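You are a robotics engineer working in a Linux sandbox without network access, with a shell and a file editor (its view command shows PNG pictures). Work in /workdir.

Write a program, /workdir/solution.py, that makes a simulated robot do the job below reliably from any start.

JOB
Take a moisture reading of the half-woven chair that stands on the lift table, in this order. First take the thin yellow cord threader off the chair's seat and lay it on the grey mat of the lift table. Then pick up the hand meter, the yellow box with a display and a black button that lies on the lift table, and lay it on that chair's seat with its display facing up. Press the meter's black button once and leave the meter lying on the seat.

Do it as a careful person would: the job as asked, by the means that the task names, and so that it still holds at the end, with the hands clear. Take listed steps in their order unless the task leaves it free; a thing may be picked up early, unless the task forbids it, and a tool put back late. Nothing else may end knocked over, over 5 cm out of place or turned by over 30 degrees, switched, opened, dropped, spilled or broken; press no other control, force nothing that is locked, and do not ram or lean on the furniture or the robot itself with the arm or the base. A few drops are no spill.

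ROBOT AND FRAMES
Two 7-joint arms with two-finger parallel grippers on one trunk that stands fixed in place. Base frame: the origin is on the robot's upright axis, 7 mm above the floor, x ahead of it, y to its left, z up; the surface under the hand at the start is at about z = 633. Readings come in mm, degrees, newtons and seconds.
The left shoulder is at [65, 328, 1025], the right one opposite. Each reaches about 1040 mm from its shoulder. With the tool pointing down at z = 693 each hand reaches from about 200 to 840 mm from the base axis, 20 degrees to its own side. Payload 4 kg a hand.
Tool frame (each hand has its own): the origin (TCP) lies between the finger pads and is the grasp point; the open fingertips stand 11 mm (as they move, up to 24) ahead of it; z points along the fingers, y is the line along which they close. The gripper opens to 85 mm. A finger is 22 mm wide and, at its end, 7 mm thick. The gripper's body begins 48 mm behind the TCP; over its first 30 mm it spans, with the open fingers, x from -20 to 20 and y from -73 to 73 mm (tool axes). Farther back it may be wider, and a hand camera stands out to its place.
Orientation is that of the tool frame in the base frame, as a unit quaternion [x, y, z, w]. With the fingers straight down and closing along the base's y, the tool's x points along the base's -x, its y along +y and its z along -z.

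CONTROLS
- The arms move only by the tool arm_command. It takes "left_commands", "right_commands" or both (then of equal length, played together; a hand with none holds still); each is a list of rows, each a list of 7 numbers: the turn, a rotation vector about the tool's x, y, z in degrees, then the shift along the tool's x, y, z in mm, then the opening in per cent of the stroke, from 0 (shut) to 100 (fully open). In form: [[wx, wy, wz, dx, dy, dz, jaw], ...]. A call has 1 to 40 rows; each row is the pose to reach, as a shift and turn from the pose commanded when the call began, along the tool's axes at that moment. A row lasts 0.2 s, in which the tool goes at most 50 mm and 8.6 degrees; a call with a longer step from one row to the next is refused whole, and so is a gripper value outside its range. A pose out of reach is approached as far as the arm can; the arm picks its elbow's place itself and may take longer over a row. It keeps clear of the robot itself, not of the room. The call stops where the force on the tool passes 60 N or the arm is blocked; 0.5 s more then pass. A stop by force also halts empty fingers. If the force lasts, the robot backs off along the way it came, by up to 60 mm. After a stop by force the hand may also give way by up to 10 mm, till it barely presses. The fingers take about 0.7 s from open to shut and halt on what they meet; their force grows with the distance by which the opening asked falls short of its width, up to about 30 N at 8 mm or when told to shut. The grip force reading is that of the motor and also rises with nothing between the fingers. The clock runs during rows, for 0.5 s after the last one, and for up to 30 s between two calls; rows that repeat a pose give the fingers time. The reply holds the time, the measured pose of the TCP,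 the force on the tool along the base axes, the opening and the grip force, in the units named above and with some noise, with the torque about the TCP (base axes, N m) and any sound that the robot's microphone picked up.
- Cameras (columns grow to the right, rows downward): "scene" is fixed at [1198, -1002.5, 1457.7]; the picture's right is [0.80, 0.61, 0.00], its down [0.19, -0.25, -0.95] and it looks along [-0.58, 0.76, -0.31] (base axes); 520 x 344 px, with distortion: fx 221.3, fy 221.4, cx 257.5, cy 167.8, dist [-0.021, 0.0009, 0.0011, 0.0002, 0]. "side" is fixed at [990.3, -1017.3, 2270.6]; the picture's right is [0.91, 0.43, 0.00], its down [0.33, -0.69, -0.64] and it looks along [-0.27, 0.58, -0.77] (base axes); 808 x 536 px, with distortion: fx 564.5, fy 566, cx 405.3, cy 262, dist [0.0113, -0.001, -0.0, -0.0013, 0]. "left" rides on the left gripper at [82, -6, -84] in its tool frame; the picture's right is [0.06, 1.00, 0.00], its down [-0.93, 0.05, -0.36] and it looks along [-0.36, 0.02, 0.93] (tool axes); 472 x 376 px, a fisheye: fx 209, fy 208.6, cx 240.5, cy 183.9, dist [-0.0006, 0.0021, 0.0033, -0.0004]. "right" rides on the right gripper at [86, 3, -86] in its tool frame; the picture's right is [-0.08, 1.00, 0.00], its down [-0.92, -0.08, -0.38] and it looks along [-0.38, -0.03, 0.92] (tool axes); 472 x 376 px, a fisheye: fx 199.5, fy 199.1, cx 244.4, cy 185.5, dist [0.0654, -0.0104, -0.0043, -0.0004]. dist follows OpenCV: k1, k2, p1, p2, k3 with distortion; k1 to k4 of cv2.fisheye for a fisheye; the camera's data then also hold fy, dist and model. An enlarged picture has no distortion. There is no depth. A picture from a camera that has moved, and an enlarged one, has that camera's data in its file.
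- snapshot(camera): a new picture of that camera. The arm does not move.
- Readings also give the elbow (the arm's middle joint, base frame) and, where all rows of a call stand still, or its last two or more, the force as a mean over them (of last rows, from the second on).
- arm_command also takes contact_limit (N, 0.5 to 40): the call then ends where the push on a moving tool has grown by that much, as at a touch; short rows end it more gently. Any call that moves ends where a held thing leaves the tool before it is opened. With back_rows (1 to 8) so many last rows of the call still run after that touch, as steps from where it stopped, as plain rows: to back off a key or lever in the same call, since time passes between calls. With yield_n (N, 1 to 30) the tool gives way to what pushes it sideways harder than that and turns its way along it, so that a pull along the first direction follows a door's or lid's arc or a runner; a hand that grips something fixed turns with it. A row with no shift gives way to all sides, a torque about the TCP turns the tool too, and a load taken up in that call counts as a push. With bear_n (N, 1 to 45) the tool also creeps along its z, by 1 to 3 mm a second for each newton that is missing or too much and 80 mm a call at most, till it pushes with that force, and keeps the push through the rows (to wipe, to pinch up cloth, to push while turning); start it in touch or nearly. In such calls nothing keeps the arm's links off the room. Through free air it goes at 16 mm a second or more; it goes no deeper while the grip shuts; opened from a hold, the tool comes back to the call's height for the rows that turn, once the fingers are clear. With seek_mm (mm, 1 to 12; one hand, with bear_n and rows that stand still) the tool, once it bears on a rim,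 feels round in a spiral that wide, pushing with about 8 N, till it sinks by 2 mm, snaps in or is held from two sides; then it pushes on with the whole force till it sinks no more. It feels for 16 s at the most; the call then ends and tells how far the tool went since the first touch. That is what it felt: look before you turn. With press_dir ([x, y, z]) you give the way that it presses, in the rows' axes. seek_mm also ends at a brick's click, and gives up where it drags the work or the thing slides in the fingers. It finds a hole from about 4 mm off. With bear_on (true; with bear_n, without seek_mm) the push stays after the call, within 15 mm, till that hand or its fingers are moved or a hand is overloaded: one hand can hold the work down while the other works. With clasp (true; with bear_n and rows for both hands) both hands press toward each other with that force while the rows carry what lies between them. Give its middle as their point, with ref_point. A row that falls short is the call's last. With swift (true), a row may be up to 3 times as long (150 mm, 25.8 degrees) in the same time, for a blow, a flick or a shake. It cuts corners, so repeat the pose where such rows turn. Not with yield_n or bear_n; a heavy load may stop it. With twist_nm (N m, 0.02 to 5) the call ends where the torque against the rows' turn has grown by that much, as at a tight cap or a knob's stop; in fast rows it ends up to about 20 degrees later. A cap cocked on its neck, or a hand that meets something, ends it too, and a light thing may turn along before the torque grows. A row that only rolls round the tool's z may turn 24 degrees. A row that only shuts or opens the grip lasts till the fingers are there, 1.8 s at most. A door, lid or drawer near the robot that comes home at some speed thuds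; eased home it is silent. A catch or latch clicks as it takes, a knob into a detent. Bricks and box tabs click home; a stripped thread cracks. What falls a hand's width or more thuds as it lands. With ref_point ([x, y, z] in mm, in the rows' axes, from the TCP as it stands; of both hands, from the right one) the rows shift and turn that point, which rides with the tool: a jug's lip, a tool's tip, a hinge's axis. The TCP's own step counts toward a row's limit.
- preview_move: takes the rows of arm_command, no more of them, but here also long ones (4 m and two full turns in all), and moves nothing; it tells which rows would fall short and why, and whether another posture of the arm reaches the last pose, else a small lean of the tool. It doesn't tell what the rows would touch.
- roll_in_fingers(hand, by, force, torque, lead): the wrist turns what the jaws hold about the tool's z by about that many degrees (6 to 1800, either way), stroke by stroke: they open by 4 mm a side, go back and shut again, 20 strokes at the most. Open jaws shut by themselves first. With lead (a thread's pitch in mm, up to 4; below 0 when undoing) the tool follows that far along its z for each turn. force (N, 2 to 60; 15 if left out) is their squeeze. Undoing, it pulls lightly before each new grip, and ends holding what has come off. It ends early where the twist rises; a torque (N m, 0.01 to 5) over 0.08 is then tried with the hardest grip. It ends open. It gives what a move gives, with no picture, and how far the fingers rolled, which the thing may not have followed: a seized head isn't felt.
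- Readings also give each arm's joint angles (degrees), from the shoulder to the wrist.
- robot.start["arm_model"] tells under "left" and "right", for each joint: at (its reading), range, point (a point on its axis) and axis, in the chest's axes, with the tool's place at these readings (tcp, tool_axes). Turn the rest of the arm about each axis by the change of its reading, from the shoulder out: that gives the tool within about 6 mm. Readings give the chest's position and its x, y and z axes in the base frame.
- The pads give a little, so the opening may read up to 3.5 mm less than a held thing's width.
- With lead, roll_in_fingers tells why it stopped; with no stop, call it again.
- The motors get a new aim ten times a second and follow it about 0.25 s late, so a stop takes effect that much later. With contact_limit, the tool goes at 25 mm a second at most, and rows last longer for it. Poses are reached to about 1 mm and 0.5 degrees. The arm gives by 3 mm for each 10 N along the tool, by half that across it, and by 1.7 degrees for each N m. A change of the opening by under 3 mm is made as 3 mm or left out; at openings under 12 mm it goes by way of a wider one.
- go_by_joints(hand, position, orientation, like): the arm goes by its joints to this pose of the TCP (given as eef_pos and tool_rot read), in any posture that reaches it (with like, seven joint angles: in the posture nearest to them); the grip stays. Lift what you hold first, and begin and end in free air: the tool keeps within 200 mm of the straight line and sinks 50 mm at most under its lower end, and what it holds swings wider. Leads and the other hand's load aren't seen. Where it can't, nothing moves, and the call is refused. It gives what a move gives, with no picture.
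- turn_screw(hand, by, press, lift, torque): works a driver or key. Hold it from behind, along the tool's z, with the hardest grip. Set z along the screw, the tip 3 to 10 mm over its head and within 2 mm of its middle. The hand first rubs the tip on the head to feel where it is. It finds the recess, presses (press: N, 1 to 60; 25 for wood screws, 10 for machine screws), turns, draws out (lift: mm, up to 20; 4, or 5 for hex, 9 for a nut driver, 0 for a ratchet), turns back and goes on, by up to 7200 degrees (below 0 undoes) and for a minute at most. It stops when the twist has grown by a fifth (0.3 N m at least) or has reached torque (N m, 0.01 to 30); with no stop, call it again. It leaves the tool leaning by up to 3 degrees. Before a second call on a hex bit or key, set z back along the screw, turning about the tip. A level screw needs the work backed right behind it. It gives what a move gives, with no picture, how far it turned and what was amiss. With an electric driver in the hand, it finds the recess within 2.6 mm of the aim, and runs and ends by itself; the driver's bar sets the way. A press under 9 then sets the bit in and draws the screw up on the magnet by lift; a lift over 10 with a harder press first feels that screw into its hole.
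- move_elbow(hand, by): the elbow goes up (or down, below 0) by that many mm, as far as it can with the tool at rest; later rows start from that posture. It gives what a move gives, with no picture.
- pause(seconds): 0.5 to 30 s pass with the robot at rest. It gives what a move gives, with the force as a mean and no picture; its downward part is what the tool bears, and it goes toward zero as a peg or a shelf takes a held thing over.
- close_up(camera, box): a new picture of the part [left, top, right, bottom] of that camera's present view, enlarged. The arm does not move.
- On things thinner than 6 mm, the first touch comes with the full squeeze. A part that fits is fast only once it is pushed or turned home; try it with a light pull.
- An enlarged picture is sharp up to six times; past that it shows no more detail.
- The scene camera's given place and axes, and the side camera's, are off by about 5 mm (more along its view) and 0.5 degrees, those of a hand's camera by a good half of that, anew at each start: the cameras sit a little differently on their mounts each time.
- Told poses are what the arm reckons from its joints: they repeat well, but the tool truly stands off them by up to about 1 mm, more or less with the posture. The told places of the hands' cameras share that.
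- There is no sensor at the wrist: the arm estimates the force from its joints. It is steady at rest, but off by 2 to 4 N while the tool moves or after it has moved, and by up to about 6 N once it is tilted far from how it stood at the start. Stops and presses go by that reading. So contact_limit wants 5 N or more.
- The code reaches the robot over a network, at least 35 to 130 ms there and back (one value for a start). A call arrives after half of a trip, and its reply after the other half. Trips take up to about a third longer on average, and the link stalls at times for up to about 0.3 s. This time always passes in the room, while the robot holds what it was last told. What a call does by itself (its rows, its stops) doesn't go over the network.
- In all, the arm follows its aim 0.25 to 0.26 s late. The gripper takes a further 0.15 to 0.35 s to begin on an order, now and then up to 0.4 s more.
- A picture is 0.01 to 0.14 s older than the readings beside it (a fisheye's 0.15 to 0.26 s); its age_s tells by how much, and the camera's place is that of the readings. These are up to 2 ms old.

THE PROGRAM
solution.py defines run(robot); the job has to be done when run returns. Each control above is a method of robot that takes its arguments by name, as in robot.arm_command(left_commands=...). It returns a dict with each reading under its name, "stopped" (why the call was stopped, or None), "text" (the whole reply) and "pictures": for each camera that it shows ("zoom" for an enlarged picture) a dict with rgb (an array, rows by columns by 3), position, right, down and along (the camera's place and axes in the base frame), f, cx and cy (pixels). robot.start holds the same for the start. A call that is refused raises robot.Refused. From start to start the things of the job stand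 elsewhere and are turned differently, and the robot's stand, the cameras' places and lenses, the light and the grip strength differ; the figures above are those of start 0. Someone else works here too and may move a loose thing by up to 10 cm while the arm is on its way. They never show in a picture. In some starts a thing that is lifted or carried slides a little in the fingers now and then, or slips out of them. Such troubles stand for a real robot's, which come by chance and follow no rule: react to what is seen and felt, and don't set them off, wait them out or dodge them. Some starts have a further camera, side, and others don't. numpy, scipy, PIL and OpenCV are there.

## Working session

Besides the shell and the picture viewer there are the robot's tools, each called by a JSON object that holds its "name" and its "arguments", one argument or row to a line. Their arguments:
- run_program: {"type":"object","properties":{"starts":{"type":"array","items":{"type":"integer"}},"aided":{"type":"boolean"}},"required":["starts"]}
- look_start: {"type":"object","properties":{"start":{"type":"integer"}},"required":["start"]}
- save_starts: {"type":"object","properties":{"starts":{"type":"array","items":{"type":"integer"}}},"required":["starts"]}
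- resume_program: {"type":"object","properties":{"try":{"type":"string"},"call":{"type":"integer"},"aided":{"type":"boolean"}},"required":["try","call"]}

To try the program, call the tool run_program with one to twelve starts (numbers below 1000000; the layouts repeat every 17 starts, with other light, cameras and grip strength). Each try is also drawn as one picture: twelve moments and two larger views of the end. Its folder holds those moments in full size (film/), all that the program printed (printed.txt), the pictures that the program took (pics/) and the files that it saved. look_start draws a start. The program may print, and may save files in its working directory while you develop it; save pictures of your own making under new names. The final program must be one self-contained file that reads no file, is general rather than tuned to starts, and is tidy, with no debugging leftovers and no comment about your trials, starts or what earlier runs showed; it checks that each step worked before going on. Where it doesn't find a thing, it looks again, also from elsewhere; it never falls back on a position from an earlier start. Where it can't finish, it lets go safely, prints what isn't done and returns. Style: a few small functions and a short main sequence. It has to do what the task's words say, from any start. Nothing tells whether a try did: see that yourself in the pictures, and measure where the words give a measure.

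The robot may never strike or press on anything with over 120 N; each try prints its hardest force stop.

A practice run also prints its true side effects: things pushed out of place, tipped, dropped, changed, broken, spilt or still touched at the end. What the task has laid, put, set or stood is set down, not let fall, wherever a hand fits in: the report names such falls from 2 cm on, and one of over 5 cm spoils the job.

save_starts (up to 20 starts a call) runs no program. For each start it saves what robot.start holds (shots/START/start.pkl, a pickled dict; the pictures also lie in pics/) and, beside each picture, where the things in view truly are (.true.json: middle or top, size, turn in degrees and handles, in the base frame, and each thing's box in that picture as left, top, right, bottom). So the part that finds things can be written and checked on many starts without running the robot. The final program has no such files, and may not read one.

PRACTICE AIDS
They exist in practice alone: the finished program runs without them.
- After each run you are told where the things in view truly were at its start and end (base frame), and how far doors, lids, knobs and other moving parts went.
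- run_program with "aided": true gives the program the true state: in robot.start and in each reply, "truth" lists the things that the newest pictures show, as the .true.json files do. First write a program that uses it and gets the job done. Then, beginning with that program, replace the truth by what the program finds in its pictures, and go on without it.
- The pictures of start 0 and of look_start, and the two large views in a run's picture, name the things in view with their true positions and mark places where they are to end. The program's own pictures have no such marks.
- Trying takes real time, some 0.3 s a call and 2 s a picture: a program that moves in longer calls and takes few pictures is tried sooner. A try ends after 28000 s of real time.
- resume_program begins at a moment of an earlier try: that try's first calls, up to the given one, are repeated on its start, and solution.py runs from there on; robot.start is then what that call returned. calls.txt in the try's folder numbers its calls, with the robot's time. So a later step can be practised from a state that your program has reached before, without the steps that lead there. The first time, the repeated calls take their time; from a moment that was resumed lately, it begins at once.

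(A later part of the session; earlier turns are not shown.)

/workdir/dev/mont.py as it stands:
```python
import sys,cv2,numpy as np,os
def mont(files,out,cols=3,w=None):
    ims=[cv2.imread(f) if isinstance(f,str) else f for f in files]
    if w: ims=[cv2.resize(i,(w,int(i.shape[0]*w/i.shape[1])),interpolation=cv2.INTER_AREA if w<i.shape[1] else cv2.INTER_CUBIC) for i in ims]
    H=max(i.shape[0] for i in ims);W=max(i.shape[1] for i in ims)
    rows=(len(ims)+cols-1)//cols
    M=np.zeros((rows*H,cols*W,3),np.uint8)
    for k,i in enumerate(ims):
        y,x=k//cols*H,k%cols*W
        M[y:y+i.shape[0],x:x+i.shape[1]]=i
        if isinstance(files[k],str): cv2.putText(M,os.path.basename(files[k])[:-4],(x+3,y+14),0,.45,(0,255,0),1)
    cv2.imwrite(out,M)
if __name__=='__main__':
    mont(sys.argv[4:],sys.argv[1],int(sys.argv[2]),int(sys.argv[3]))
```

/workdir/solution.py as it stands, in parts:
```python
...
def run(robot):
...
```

View /workdir/tmp/m.png

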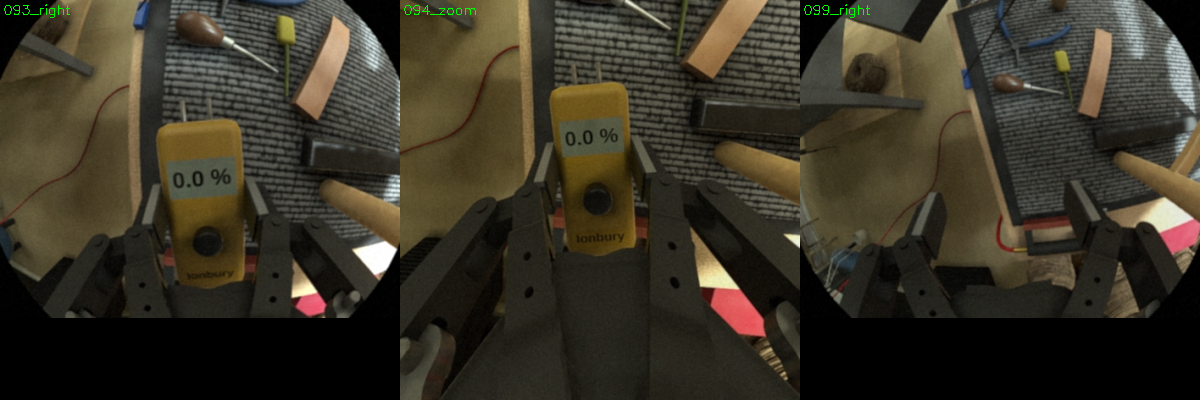

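{"name": "run_program", "arguments": {
  "starts": [31241,31344,31447,31550,31653,31756,31859,31962,32065,32168]
}}

```text
start 31241: the program ran to its end; ended at 158 s after 106 calls; force stops 0; side effects: none; picture: runs/052_start31241/film.png
truly, at the start (base frame, mm): cord threader middle [798.0, -140.0, 1088.0], turned -116.0 degrees; lift table mat top [585.0, -72.0, 639.0], turned -130.0 degrees; moisture meter middle [568.0, -486.0, 652.0], turned -50.0 degrees; half-woven chair middle [661.0, -119.0, 1035.0], turned -127.0 degrees; dark tie cord middle [380.0, -323.0, 794.0]
truly, at the end (base frame, mm): cord threader middle [476.0, -291.0, 647.0], turned -37.0 degrees; lift table mat top [585.0, -72.0, 639.0], turned -130.0 degrees; moisture meter middle [593.0, -190.0, 1091.0], turned -37.0 degrees; half-woven chair middle [661.0, -119.0, 1035.0], turned -127.0 degrees; moisture meter read button middle [583.0, -203.0, 1110.0], slid to -0.0 (shut 0.0, open 4.0); dark tie cord middle [380.0, -323.0, 794.0]
truly, parts that move: blue pliers handle turns from 0 (shut) to 110 (open) degrees: 62 at the start, 62 to 62 on the way, 62 at the end; moisture meter read button slides from 0 (shut) to 4 (open) mm: -0 at the start, -0 to 4 on the way, -0 at the end; air stapler trigger slides from 0 (shut) to 6 (open) mm: -0 at the start, -0 to -0 on the way, -0 at the end; lift table platform slides from -200 (shut) to 120 (open) mm: -0 at the start, -0 to -0 on the way, -0 at the end; lift table outer arms turns from -30 (shut) to 25 (open) degrees: -0 at the start, -0 to -0 on the way, -0 at the end

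start 31344: the program ran to its end; ended at 159 s after 109 calls; force stops 0; side effects: none; picture: runs/052_start31344/film.png
truly, at the start (base frame, mm): cord threader middle [844.0, -167.0, 1090.0], turned -114.0 degrees; lift table mat top [629.0, -104.0, 641.0], turned -128.0 degrees; moisture meter middle [601.0, -516.0, 654.0], turned 119.0 degrees; half-woven chair middle [706.0, -149.0, 1037.0], turned -126.0 degrees; moisture meter read button middle [616.0, -508.0, 673.0], slid to -0.0 (shut 0.0, open 4.0); dark tie cord middle [431.0, -360.0, 796.0]
truly, at the end (base frame, mm): cord threader middle [536.0, -402.0, 649.0], turned -118.0 degrees; lift table mat top [629.0, -104.0, 641.0], turned -128.0 degrees; moisture meter middle [630.0, -238.0, 1093.0], turned 144.0 degrees; half-woven chair middle [706.0, -149.0, 1037.0], turned -126.0 degrees; moisture meter read button middle [640.0, -224.0, 1112.0], slid to -0.0 (shut 0.0, open 4.0); dark tie cord middle [431.0, -360.0, 796.0]
truly, parts that move: moisture meter read button slides from 0 (shut) to 4 (open) mm: -0 at the start, -0 to 4 on the way, -0 at the end; blue pliers handle turns from 0 (shut) to 110 (open) degrees: 62 at the start, 62 to 62 on the way, 62 at the end; air stapler trigger slides from 0 (shut) to 6 (open) mm: -0 at the start, -0 to -0 on the way, -0 at the end; lift table platform slides from -200 (shut) to 120 (open) mm: -0 at the start, -0 to -0 on the way, -0 at the end; lift table pump pedal turns from 0 (shut) to 30 (open) degrees: -0 at the start, -0 to -0 on the way, -0 at the end; lift table outer arms turns from -30 (shut) to 25 (open) degrees: -0 at the start, -0 to -0 on the way, -0 at the end

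start 31447: the program ran to its end; ended at 166 s after 109 calls; force stops 0; side effects: none; picture: runs/052_start31447/film.png
truly, at the start (base frame, mm): cord threader middle [903.0, 301.0, 1097.0], turned -167.0 degrees; lift table mat top [822.0, 510.0, 648.0], turned 179.0 degrees; moisture meter middle [502.0, 300.0, 661.0], turned 149.0 degrees; half-woven chair middle [833.0, 422.0, 1043.0], turned -178.0 degrees; moisture meter read button middle [510.0, 315.0, 679.0], slid to -0.0 (shut 0.0, open 4.0); dark tie cord middle [498.0, 513.0, 802.0]
truly, at the end (base frame, mm): cord threader middle [591.0, 454.0, 656.0], turned -98.0 degrees; lift table mat top [822.0, 510.0, 648.0], turned 179.0 degrees; moisture meter middle [719.0, 429.0, 1100.0], turned 92.0 degrees; half-woven chair middle [833.0, 422.0, 1043.0], turned -178.0 degrees; moisture meter read button middle [736.0, 429.0, 1118.0], slid to -0.0 (shut 0.0, open 4.0); dark tie cord middle [498.0, 513.0, 802.0]
truly, parts that move: moisture meter read button slides from 0 (shut) to 4 (open) mm: -0 at the start, -0 to 4 on the way, -0 at the end; blue pliers handle turns from 0 (shut) to 110 (open) degrees: 62 at the start, 62 to 62 on the way, 62 at the end; air stapler trigger slides from 0 (shut) to 6 (open) mm: -0 at the start, -0 to -0 on the way, -0 at the end; lift table platform slides from -200 (shut) to 120 (open) mm: -0 at the start, -0 to -0 on the way, -0 at the end; lift table outer arms turns from -30 (shut) to 25 (open) degrees: -0 at the start, -0 to -0 on the way, -0 at the end; lift table inner arms turns from -60 (shut) to 50 (open) degrees: -0 at the start, -0 to -0 on the way, -0 at the end; lift table pump pedal turns from 0 (shut) to 30 (open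) degrees: -0 at the start, -0 to -0 on the way, -0 at the end

start 31550: the program ran to its end; ended at 164 s after 110 calls; force stops 0; side effects: none; picture: runs/052_start31550/film.png
truly, at the start (base frame, mm): cord threader middle [810.0, -346.0, 1080.0], turned -125.0 degrees; lift table mat top [609.0, -244.0, 632.0], turned -139.0 degrees; moisture meter middle [457.0, -602.0, 645.0], turned 130.0 degrees; half-woven chair middle [677.0, -303.0, 1027.0], turned -136.0 degrees; moisture meter read button middle [470.0, -591.0, 663.0], slid to -0.0 (shut 0.0, open 4.0); dark tie cord middle [368.0, -460.0, 786.0]
truly, at the end (base frame, mm): cord threader middle [461.0, -446.0, 639.0], turned -48.0 degrees; lift table mat top [609.0, -244.0, 632.0], turned -139.0 degrees; moisture meter middle [584.0, -373.0, 1084.0], turned 134.0 degrees; half-woven chair middle [677.0, -303.0, 1027.0], turned -136.0 degrees; moisture meter read button middle [597.0, -361.0, 1102.0], slid to -0.0 (shut 0.0, open 4.0); dark tie cord middle [368.0, -460.0, 786.0]
truly, parts that move: moisture meter read button slides from 0 (shut) to 4 (open) mm: -0 at the start, -0 to 4 on the way, -0 at the end; blue pliers handle turns from 0 (shut) to 110 (open) degrees: 62 at the start, 62 to 62 on the way, 62 at the end; lift table platform slides from -200 (shut) to 120 (open) mm: -0 at the start, -0 to -0 on the way, -0 at the end; air stapler trigger slides from 0 (shut) to 6 (open) mm: -0 at the start, -0 to -0 on the way, -0 at the end; lift table outer arms turns from -30 (shut) to 25 (open) degrees: -0 at the start, -0 to -0 on the way, -0 at the end; lift table pump pedal turns from 0 (shut) to 30 (open) degrees: -0 at the start, -0 to -0 on the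 way, -0 at the end; lift table release valve turns from 0 (shut) to 90 (open) degrees: 0 at the start, 0 to 0 on the way, 0 at the end

start 31653: the program ran to its end; ended at 166 s after 111 calls; force stops 0; side effects: none; picture: runs/052_start31653/film.png
truly, at the start (base frame, mm): cord threader middle [819.0, -247.0, 1083.0], turned -121.0 degrees; lift table mat top [611.0, -161.0, 634.0], turned -134.0 degrees; moisture meter middle [526.0, -574.0, 647.0], turned 50.0 degrees; half-woven chair middle [683.0, -214.0, 1029.0], turned -132.0 degrees; moisture meter read button middle [539.0, -585.0, 665.0], slid to -0.0 (shut 0.0, open 4.0); dark tie cord middle [386.0, -394.0, 788.0]
truly, at the end (base frame, mm): cord threader middle [490.0, -374.0, 642.0], turned -51.0 degrees; lift table mat top [611.0, -161.0, 634.0], turned -134.0 degrees; moisture meter middle [605.0, -281.0, 1086.0], turned -40.0 degrees; half-woven chair middle [683.0, -214.0, 1029.0], turned -132.0 degrees; moisture meter read button middle [594.0, -294.0, 1104.0], slid to -0.0 (shut 0.0, open 4.0); dark tie cord middle [386.0, -394.0, 788.0]
truly, parts that move: moisture meter read button slides from 0 (shut) to 4 (open) mm: -0 at the start, -0 to 4 on the way, -0 at the end; blue pliers handle turns from 0 (shut) to 110 (open) degrees: 62 at the start, 62 to 62 on the way, 62 at the end; air stapler trigger slides from 0 (shut) to 6 (open) mm: -0 at the start, -0 to -0 on the way, -0 at the end; lift table platform slides from -200 (shut) to 120 (open) mm: -0 at the start, -0 to -0 on the way, -0 at the end; lift table outer arms turns from -30 (shut) to 25 (open) degrees: -0 at the start, -0 to -0 on the way, -0 at the end; lift table release valve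 turns from 0 (shut) to 90 (open) degrees: 0 at the start, 0 to 0 on the way, 0 at the end

start 31756: the program ran to its end; ended at 147 s after 105 calls; force stops 0; side effects: none; picture: runs/052_start31756/film.png
truly, at the start (base frame, mm): cord threader middle [846.0, -173.0, 1082.0], turned -119.0 degrees; lift table mat top [636.0, -94.0, 633.0], turned -133.0 degrees; moisture meter middle [580.0, -511.0, 646.0], turned 156.0 degrees; half-woven chair middle [709.0, -145.0, 1028.0], turned -130.0 degrees; moisture meter read button middle [587.0, -495.0, 664.0], slid to -0.0 (shut 0.0, open 4.0); dark tie cord middle [419.0, -334.0, 787.0]
truly, at the end (base frame, mm): cord threader middle [486.0, -309.0, 641.0], turned -98.0 degrees; lift table mat top [636.0, -94.0, 633.0], turned -133.0 degrees; moisture meter middle [627.0, -226.0, 1085.0], turned 140.0 degrees; half-woven chair middle [709.0, -145.0, 1028.0], turned -130.0 degrees; moisture meter read button middle [638.0, -213.0, 1103.0], slid to -0.0 (shut 0.0, open 4.0); dark tie cord middle [419.0, -334.0, 787.0]
truly, parts that move: moisture meter read button slides from 0 (shut) to 4 (open) mm: -0 at the start, -0 to 4 on the way, -0 at the end; blue pliers handle turns from 0 (shut) to 110 (open) degrees: 62 at the start, 62 to 62 on the way, 62 at the end; air stapler trigger slides from 0 (shut) to 6 (open) mm: -0 at the start, -0 to -0 on the way, -0 at the end; lift table platform slides from -200 (shut) to 120 (open) mm: -0 at the start, -0 to -0 on the way, -0 at the end; lift table outer arms turns from -30 (shut) to 25 (open) degrees: -0 at the start, -0 to -0 on the way, -0 at the end; lift table inner arms turns from -60 (shut) to 50 (open) degrees: -0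 at the start, -0 to -0 on the way, -0 at the end; lift table release valve turns from 0 (shut) to 90 (open) degrees: 0 at the start, 0 to 0 on the way, 0 at the end; lift table pump pedal turns from 0 (shut) to 30 (open) degrees: -0 at the start, -0 to -0 on the way, -0 at the end

start 31859: the program ran to its end; ended at 155 s after 110 calls; force stops 0; side effects: none; picture: runs/052_start31859/film.png
truly, at the start (base frame, mm): cord threader middle [846.0, -342.0, 1092.0], turned -128.0 degrees; lift table mat top [650.0, -231.0, 644.0], turned -142.0 degrees; moisture meter middle [514.0, -594.0, 657.0], turned 103.0 degrees; half-woven chair middle [715.0, -293.0, 1039.0], turned -139.0 degrees; moisture meter read button middle [530.0, -591.0, 675.0], slid to -0.0 (shut 0.0, open 4.0); dark tie cord middle [398.0, -435.0, 798.0]
truly, at the end (base frame, mm): cord threader middle [495.0, -423.0, 651.0], turned -59.0 degrees; lift table mat top [650.0, -231.0, 644.0], turned -142.0 degrees; moisture meter middle [620.0, -361.0, 1096.0], turned 133.0 degrees; half-woven chair middle [715.0, -293.0, 1039.0], turned -139.0 degrees; moisture meter read button middle [632.0, -349.0, 1114.0], slid to -0.0 (shut 0.0, open 4.0); dark tie cord middle [398.0, -435.0, 798.0]
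truly, parts that move: moisture meter read button slides from 0 (shut) to 4 (open) mm: -0 at the start, -0 to 4 on the way, -0 at the end; blue pliers handle turns from 0 (shut) to 110 (open) degrees: 62 at the start, 62 to 62 on the way, 62 at the end; air stapler trigger slides from 0 (shut) to 6 (open) mm: -0 at the start, -0 to -0 on the way, -0 at the end; lift table platform slides from -200 (shut) to 120 (open) mm: -0 at the start, -0 to -0 on the way, -0 at the end; lift table outer arms turns from -30 (shut) to 25 (open) degrees: -0 at the start, -0 to -0 on the way, -0 at the end; lift table inner arms turns from -60 (shut) to 50 (open) degrees: -0 at the start, -0 to -0 on the way, -0 at the end; lift table pump pedal turns from 0 (shut) to 30 (open) degrees: -0 at the start, -0 to -0 on the way, -0 at the end

start 31962: the program ran to its end; ended at 150 s after 105 calls; force stops 0; side effects: none; picture: runs/052_start31962/film.png
truly, at the start (base frame, mm): cord threader middle [821.0, -317.0, 1080.0], turned -122.0 degrees; lift table mat top [616.0, -224.0, 632.0], turned -136.0 degrees; moisture meter middle [536.0, -589.0, 645.0], turned 36.0 degrees; half-woven chair middle [686.0, -279.0, 1027.0], turned -134.0 degrees; moisture meter read button middle [546.0, -602.0, 663.0], slid to -0.0 (shut 0.0, open 4.0); dark tie cord middle [384.0, -450.0, 786.0]
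truly, at the end (base frame, mm): cord threader middle [481.0, -437.0, 639.0], turned -53.0 degrees; lift table mat top [616.0, -224.0, 632.0], turned -136.0 degrees; moisture meter middle [609.0, -346.0, 1084.0], turned -44.0 degrees; half-woven chair middle [686.0, -279.0, 1027.0], turned -134.0 degrees; moisture meter read button middle [597.0, -358.0, 1102.0], slid to -0.0 (shut 0.0, open 4.0); dark tie cord middle [384.0, -450.0, 786.0]
truly, parts that move: moisture meter read button slides from 0 (shut) to 4 (open) mm: -0 at the start, -0 to 4 on the way, -0 at the end; blue pliers handle turns from 0 (shut) to 110 (open) degrees: 62 at the start, 62 to 62 on the way, 62 at the end; air stapler trigger slides from 0 (shut) to 6 (open) mm: -0 at the start, -0 to -0 on the way, -0 at the end; lift table platform slides from -200 (shut) to 120 (open) mm: -0 at the start, -0 to -0 on the way, -0 at the end; lift table outer arms turns from -30 (shut) to 25 (open) degrees: -0 at the start, -0 to -0 on the way, -0 at the end; lift table inner arms turns from -60 (shut) to 50 (open) degrees: -0 at the start, -0 to -0 on the way, -0 at the end; lift table pump pedal turns from 0 (shut) to 30 (open) degrees: -0 at the start, -0 to -0 on the way, -0 at the end

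start 32065: the program ran to its end; ended at 167 s after 108 calls; force stops 0; side effects: none; picture: runs/052_start32065/film.png
truly, at the start (base frame, mm): cord threader middle [879.0, 434.0, 1097.0], turned -161.0 degrees; lift table mat top [778.0, 635.0, 649.0], turned -175.0 degrees; moisture meter middle [452.0, 398.0, 662.0], turned 10.0 degrees; half-woven chair middle [797.0, 548.0, 1044.0], turned -173.0 degrees; moisture meter read button middle [455.0, 381.0, 680.0], slid to -0.0 (shut 0.0, open 4.0); dark tie cord middle [455.0, 605.0, 803.0]
truly, at the end (base frame, mm): cord threader middle [542.0, 549.0, 656.0], turned -92.0 degrees; lift table mat top [778.0, 635.0, 649.0], turned -175.0 degrees; moisture meter middle [679.0, 544.0, 1101.0], turned 98.0 degrees; half-woven chair middle [797.0, 548.0, 1044.0], turned -173.0 degrees; moisture meter read button middle [696.0, 547.0, 1119.0], slid to -0.0 (shut 0.0, open 4.0); dark tie cord middle [455.0, 605.0, 803.0]
truly, parts that move: moisture meter read button slides from 0 (shut) to 4 (open) mm: -0 at the start, -0 to 4 on the way, -0 at the end; blue pliers handle turns from 0 (shut) to 110 (open) degrees: 62 at the start, 62 to 62 on the way, 62 at the end; air stapler trigger slides from 0 (shut) to 6 (open) mm: -0 at the start, -0 to -0 on the way, -0 at the end; lift table platform slides from -200 (shut) to 120 (open) mm: -0 at the start, -0 to -0 on the way, -0 at the end; lift table outer arms turns from -30 (shut) to 25 (open) degrees: -0 at the start, -0 to -0 on the way, -0 at the end; lift table inner arms turns from -60 (shut) to 50 (open) degrees: -0 at the start, -0 to -0 on the way, -0 at the end; lift table pump pedal turns from 0 (shut) to 30 (open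) degrees: -0 at the start, -0 to -0 on the way, -0 at the end

start 32168: the program ran to its end; ended at 184 s after 128 calls; force stops 0; side effects: none; picture: runs/052_start32168/film.png
truly, at the start (base frame, mm): cord threader middle [828.0, -177.0, 1092.0], turned -122.0 degrees; lift table mat top [622.0, -88.0, 644.0], turned -135.0 degrees; moisture meter middle [551.0, -455.0, 657.0], turned -133.0 degrees; half-woven chair middle [693.0, -142.0, 1039.0], turned -133.0 degrees; moisture meter read button middle [539.0, -443.0, 675.0], slid to -0.0 (shut 0.0, open 4.0); dark tie cord middle [393.0, -317.0, 798.0]
truly, at the end (base frame, mm): cord threader middle [484.0, -304.0, 651.0], turned -53.0 degrees; lift table mat top [622.0, -88.0, 644.0], turned -135.0 degrees; moisture meter middle [609.0, -216.0, 1096.0], turned 136.0 degrees; half-woven chair middle [693.0, -142.0, 1039.0], turned -133.0 degrees; moisture meter read button middle [621.0, -203.0, 1114.0], slid to -0.0 (shut 0.0, open 4.0); dark tie cord middle [393.0, -317.0, 798.0]
truly, parts that move: moisture meter read button slides from 0 (shut) to 4 (open) mm: -0 at the start, -0 to 4 on the way, -0 at the end; blue pliers handle turns from 0 (shut) to 110 (open) degrees: 62 at the start, 62 to 62 on the way, 62 at the end; air stapler trigger slides from 0 (shut) to 6 (open) mm: -0 at the start, -0 to -0 on the way, -0 at the end; lift table platform slides from -200 (shut) to 120 (open) mm: -0 at the start, -0 to -0 on the way, -0 at the end; lift table outer arms turns from -30 (shut) to 25 (open) degrees: -0 at the start, -0 to -0 on the way, -0 at the end; lift table inner arms turns from -60 (shut) to 50 (open) degrees: -0 at the start, -0 to -0 on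 the way, -0 at the end
lay_meter_on_seat: stopped (right hand): the held thing left the tool; the commanded pose is now the measured one
```

```bash
cd /workdir; cmp solution.py runs/052_start32168/solution.py && cmp solution.py dev/final_v8.py && echo same
python - <<'E'
import glob,json,subprocess,numpy as np
last=[];mat=[]
for d in sorted(glob.glob('runs/05[12]_start*')):
    if '30726' in d: continue
    z=sorted(glob.glob(d+'/pics/*zoom.png'));last.append(z[-1]);mat.append(z[6])
subprocess.run(['python','dev/mont.py','tmp/m.png','7','200',*last])
subprocess.run(['python','dev/mont.py','tmp/m2.png','6','270',*mat])
E
```

```text
same
```

View /workdir/tmp/m.png

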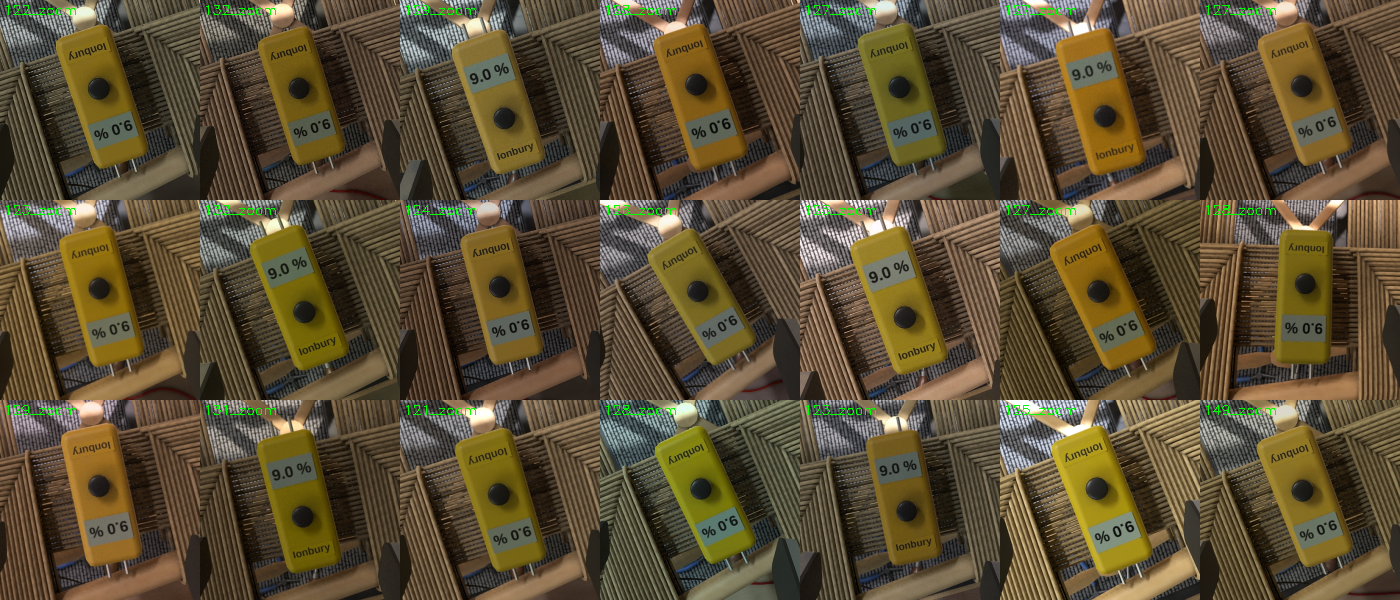

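View /workdir/tmp/m2.png

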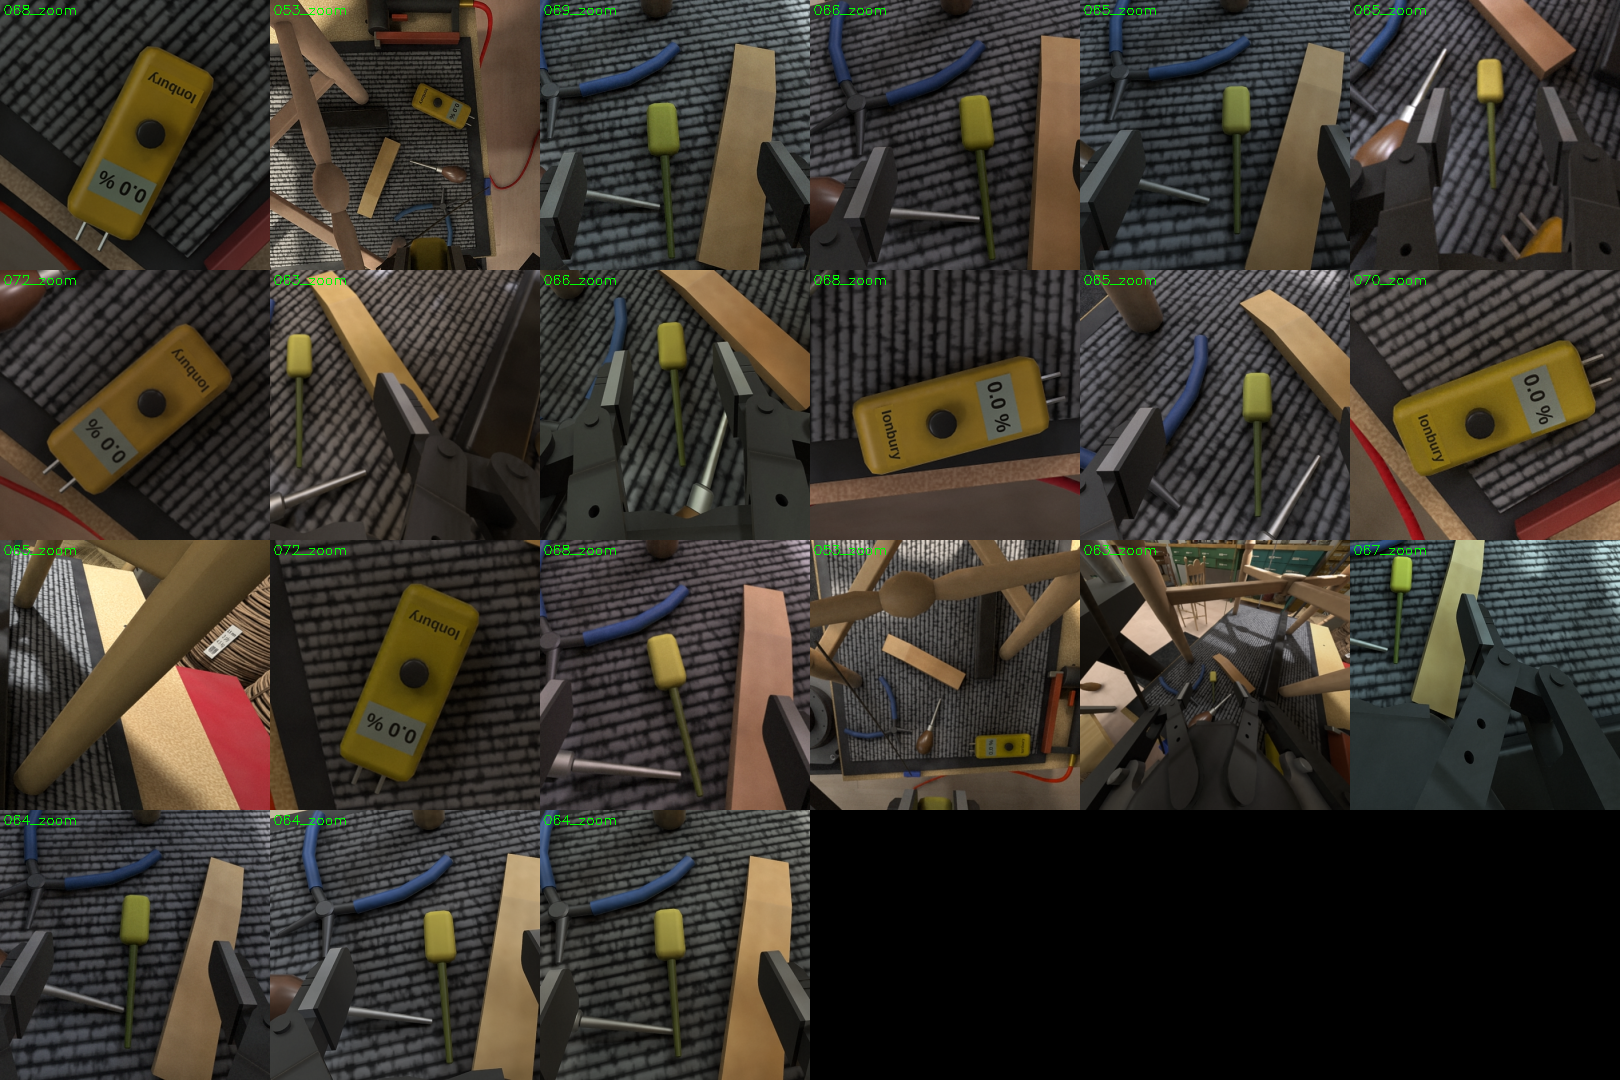

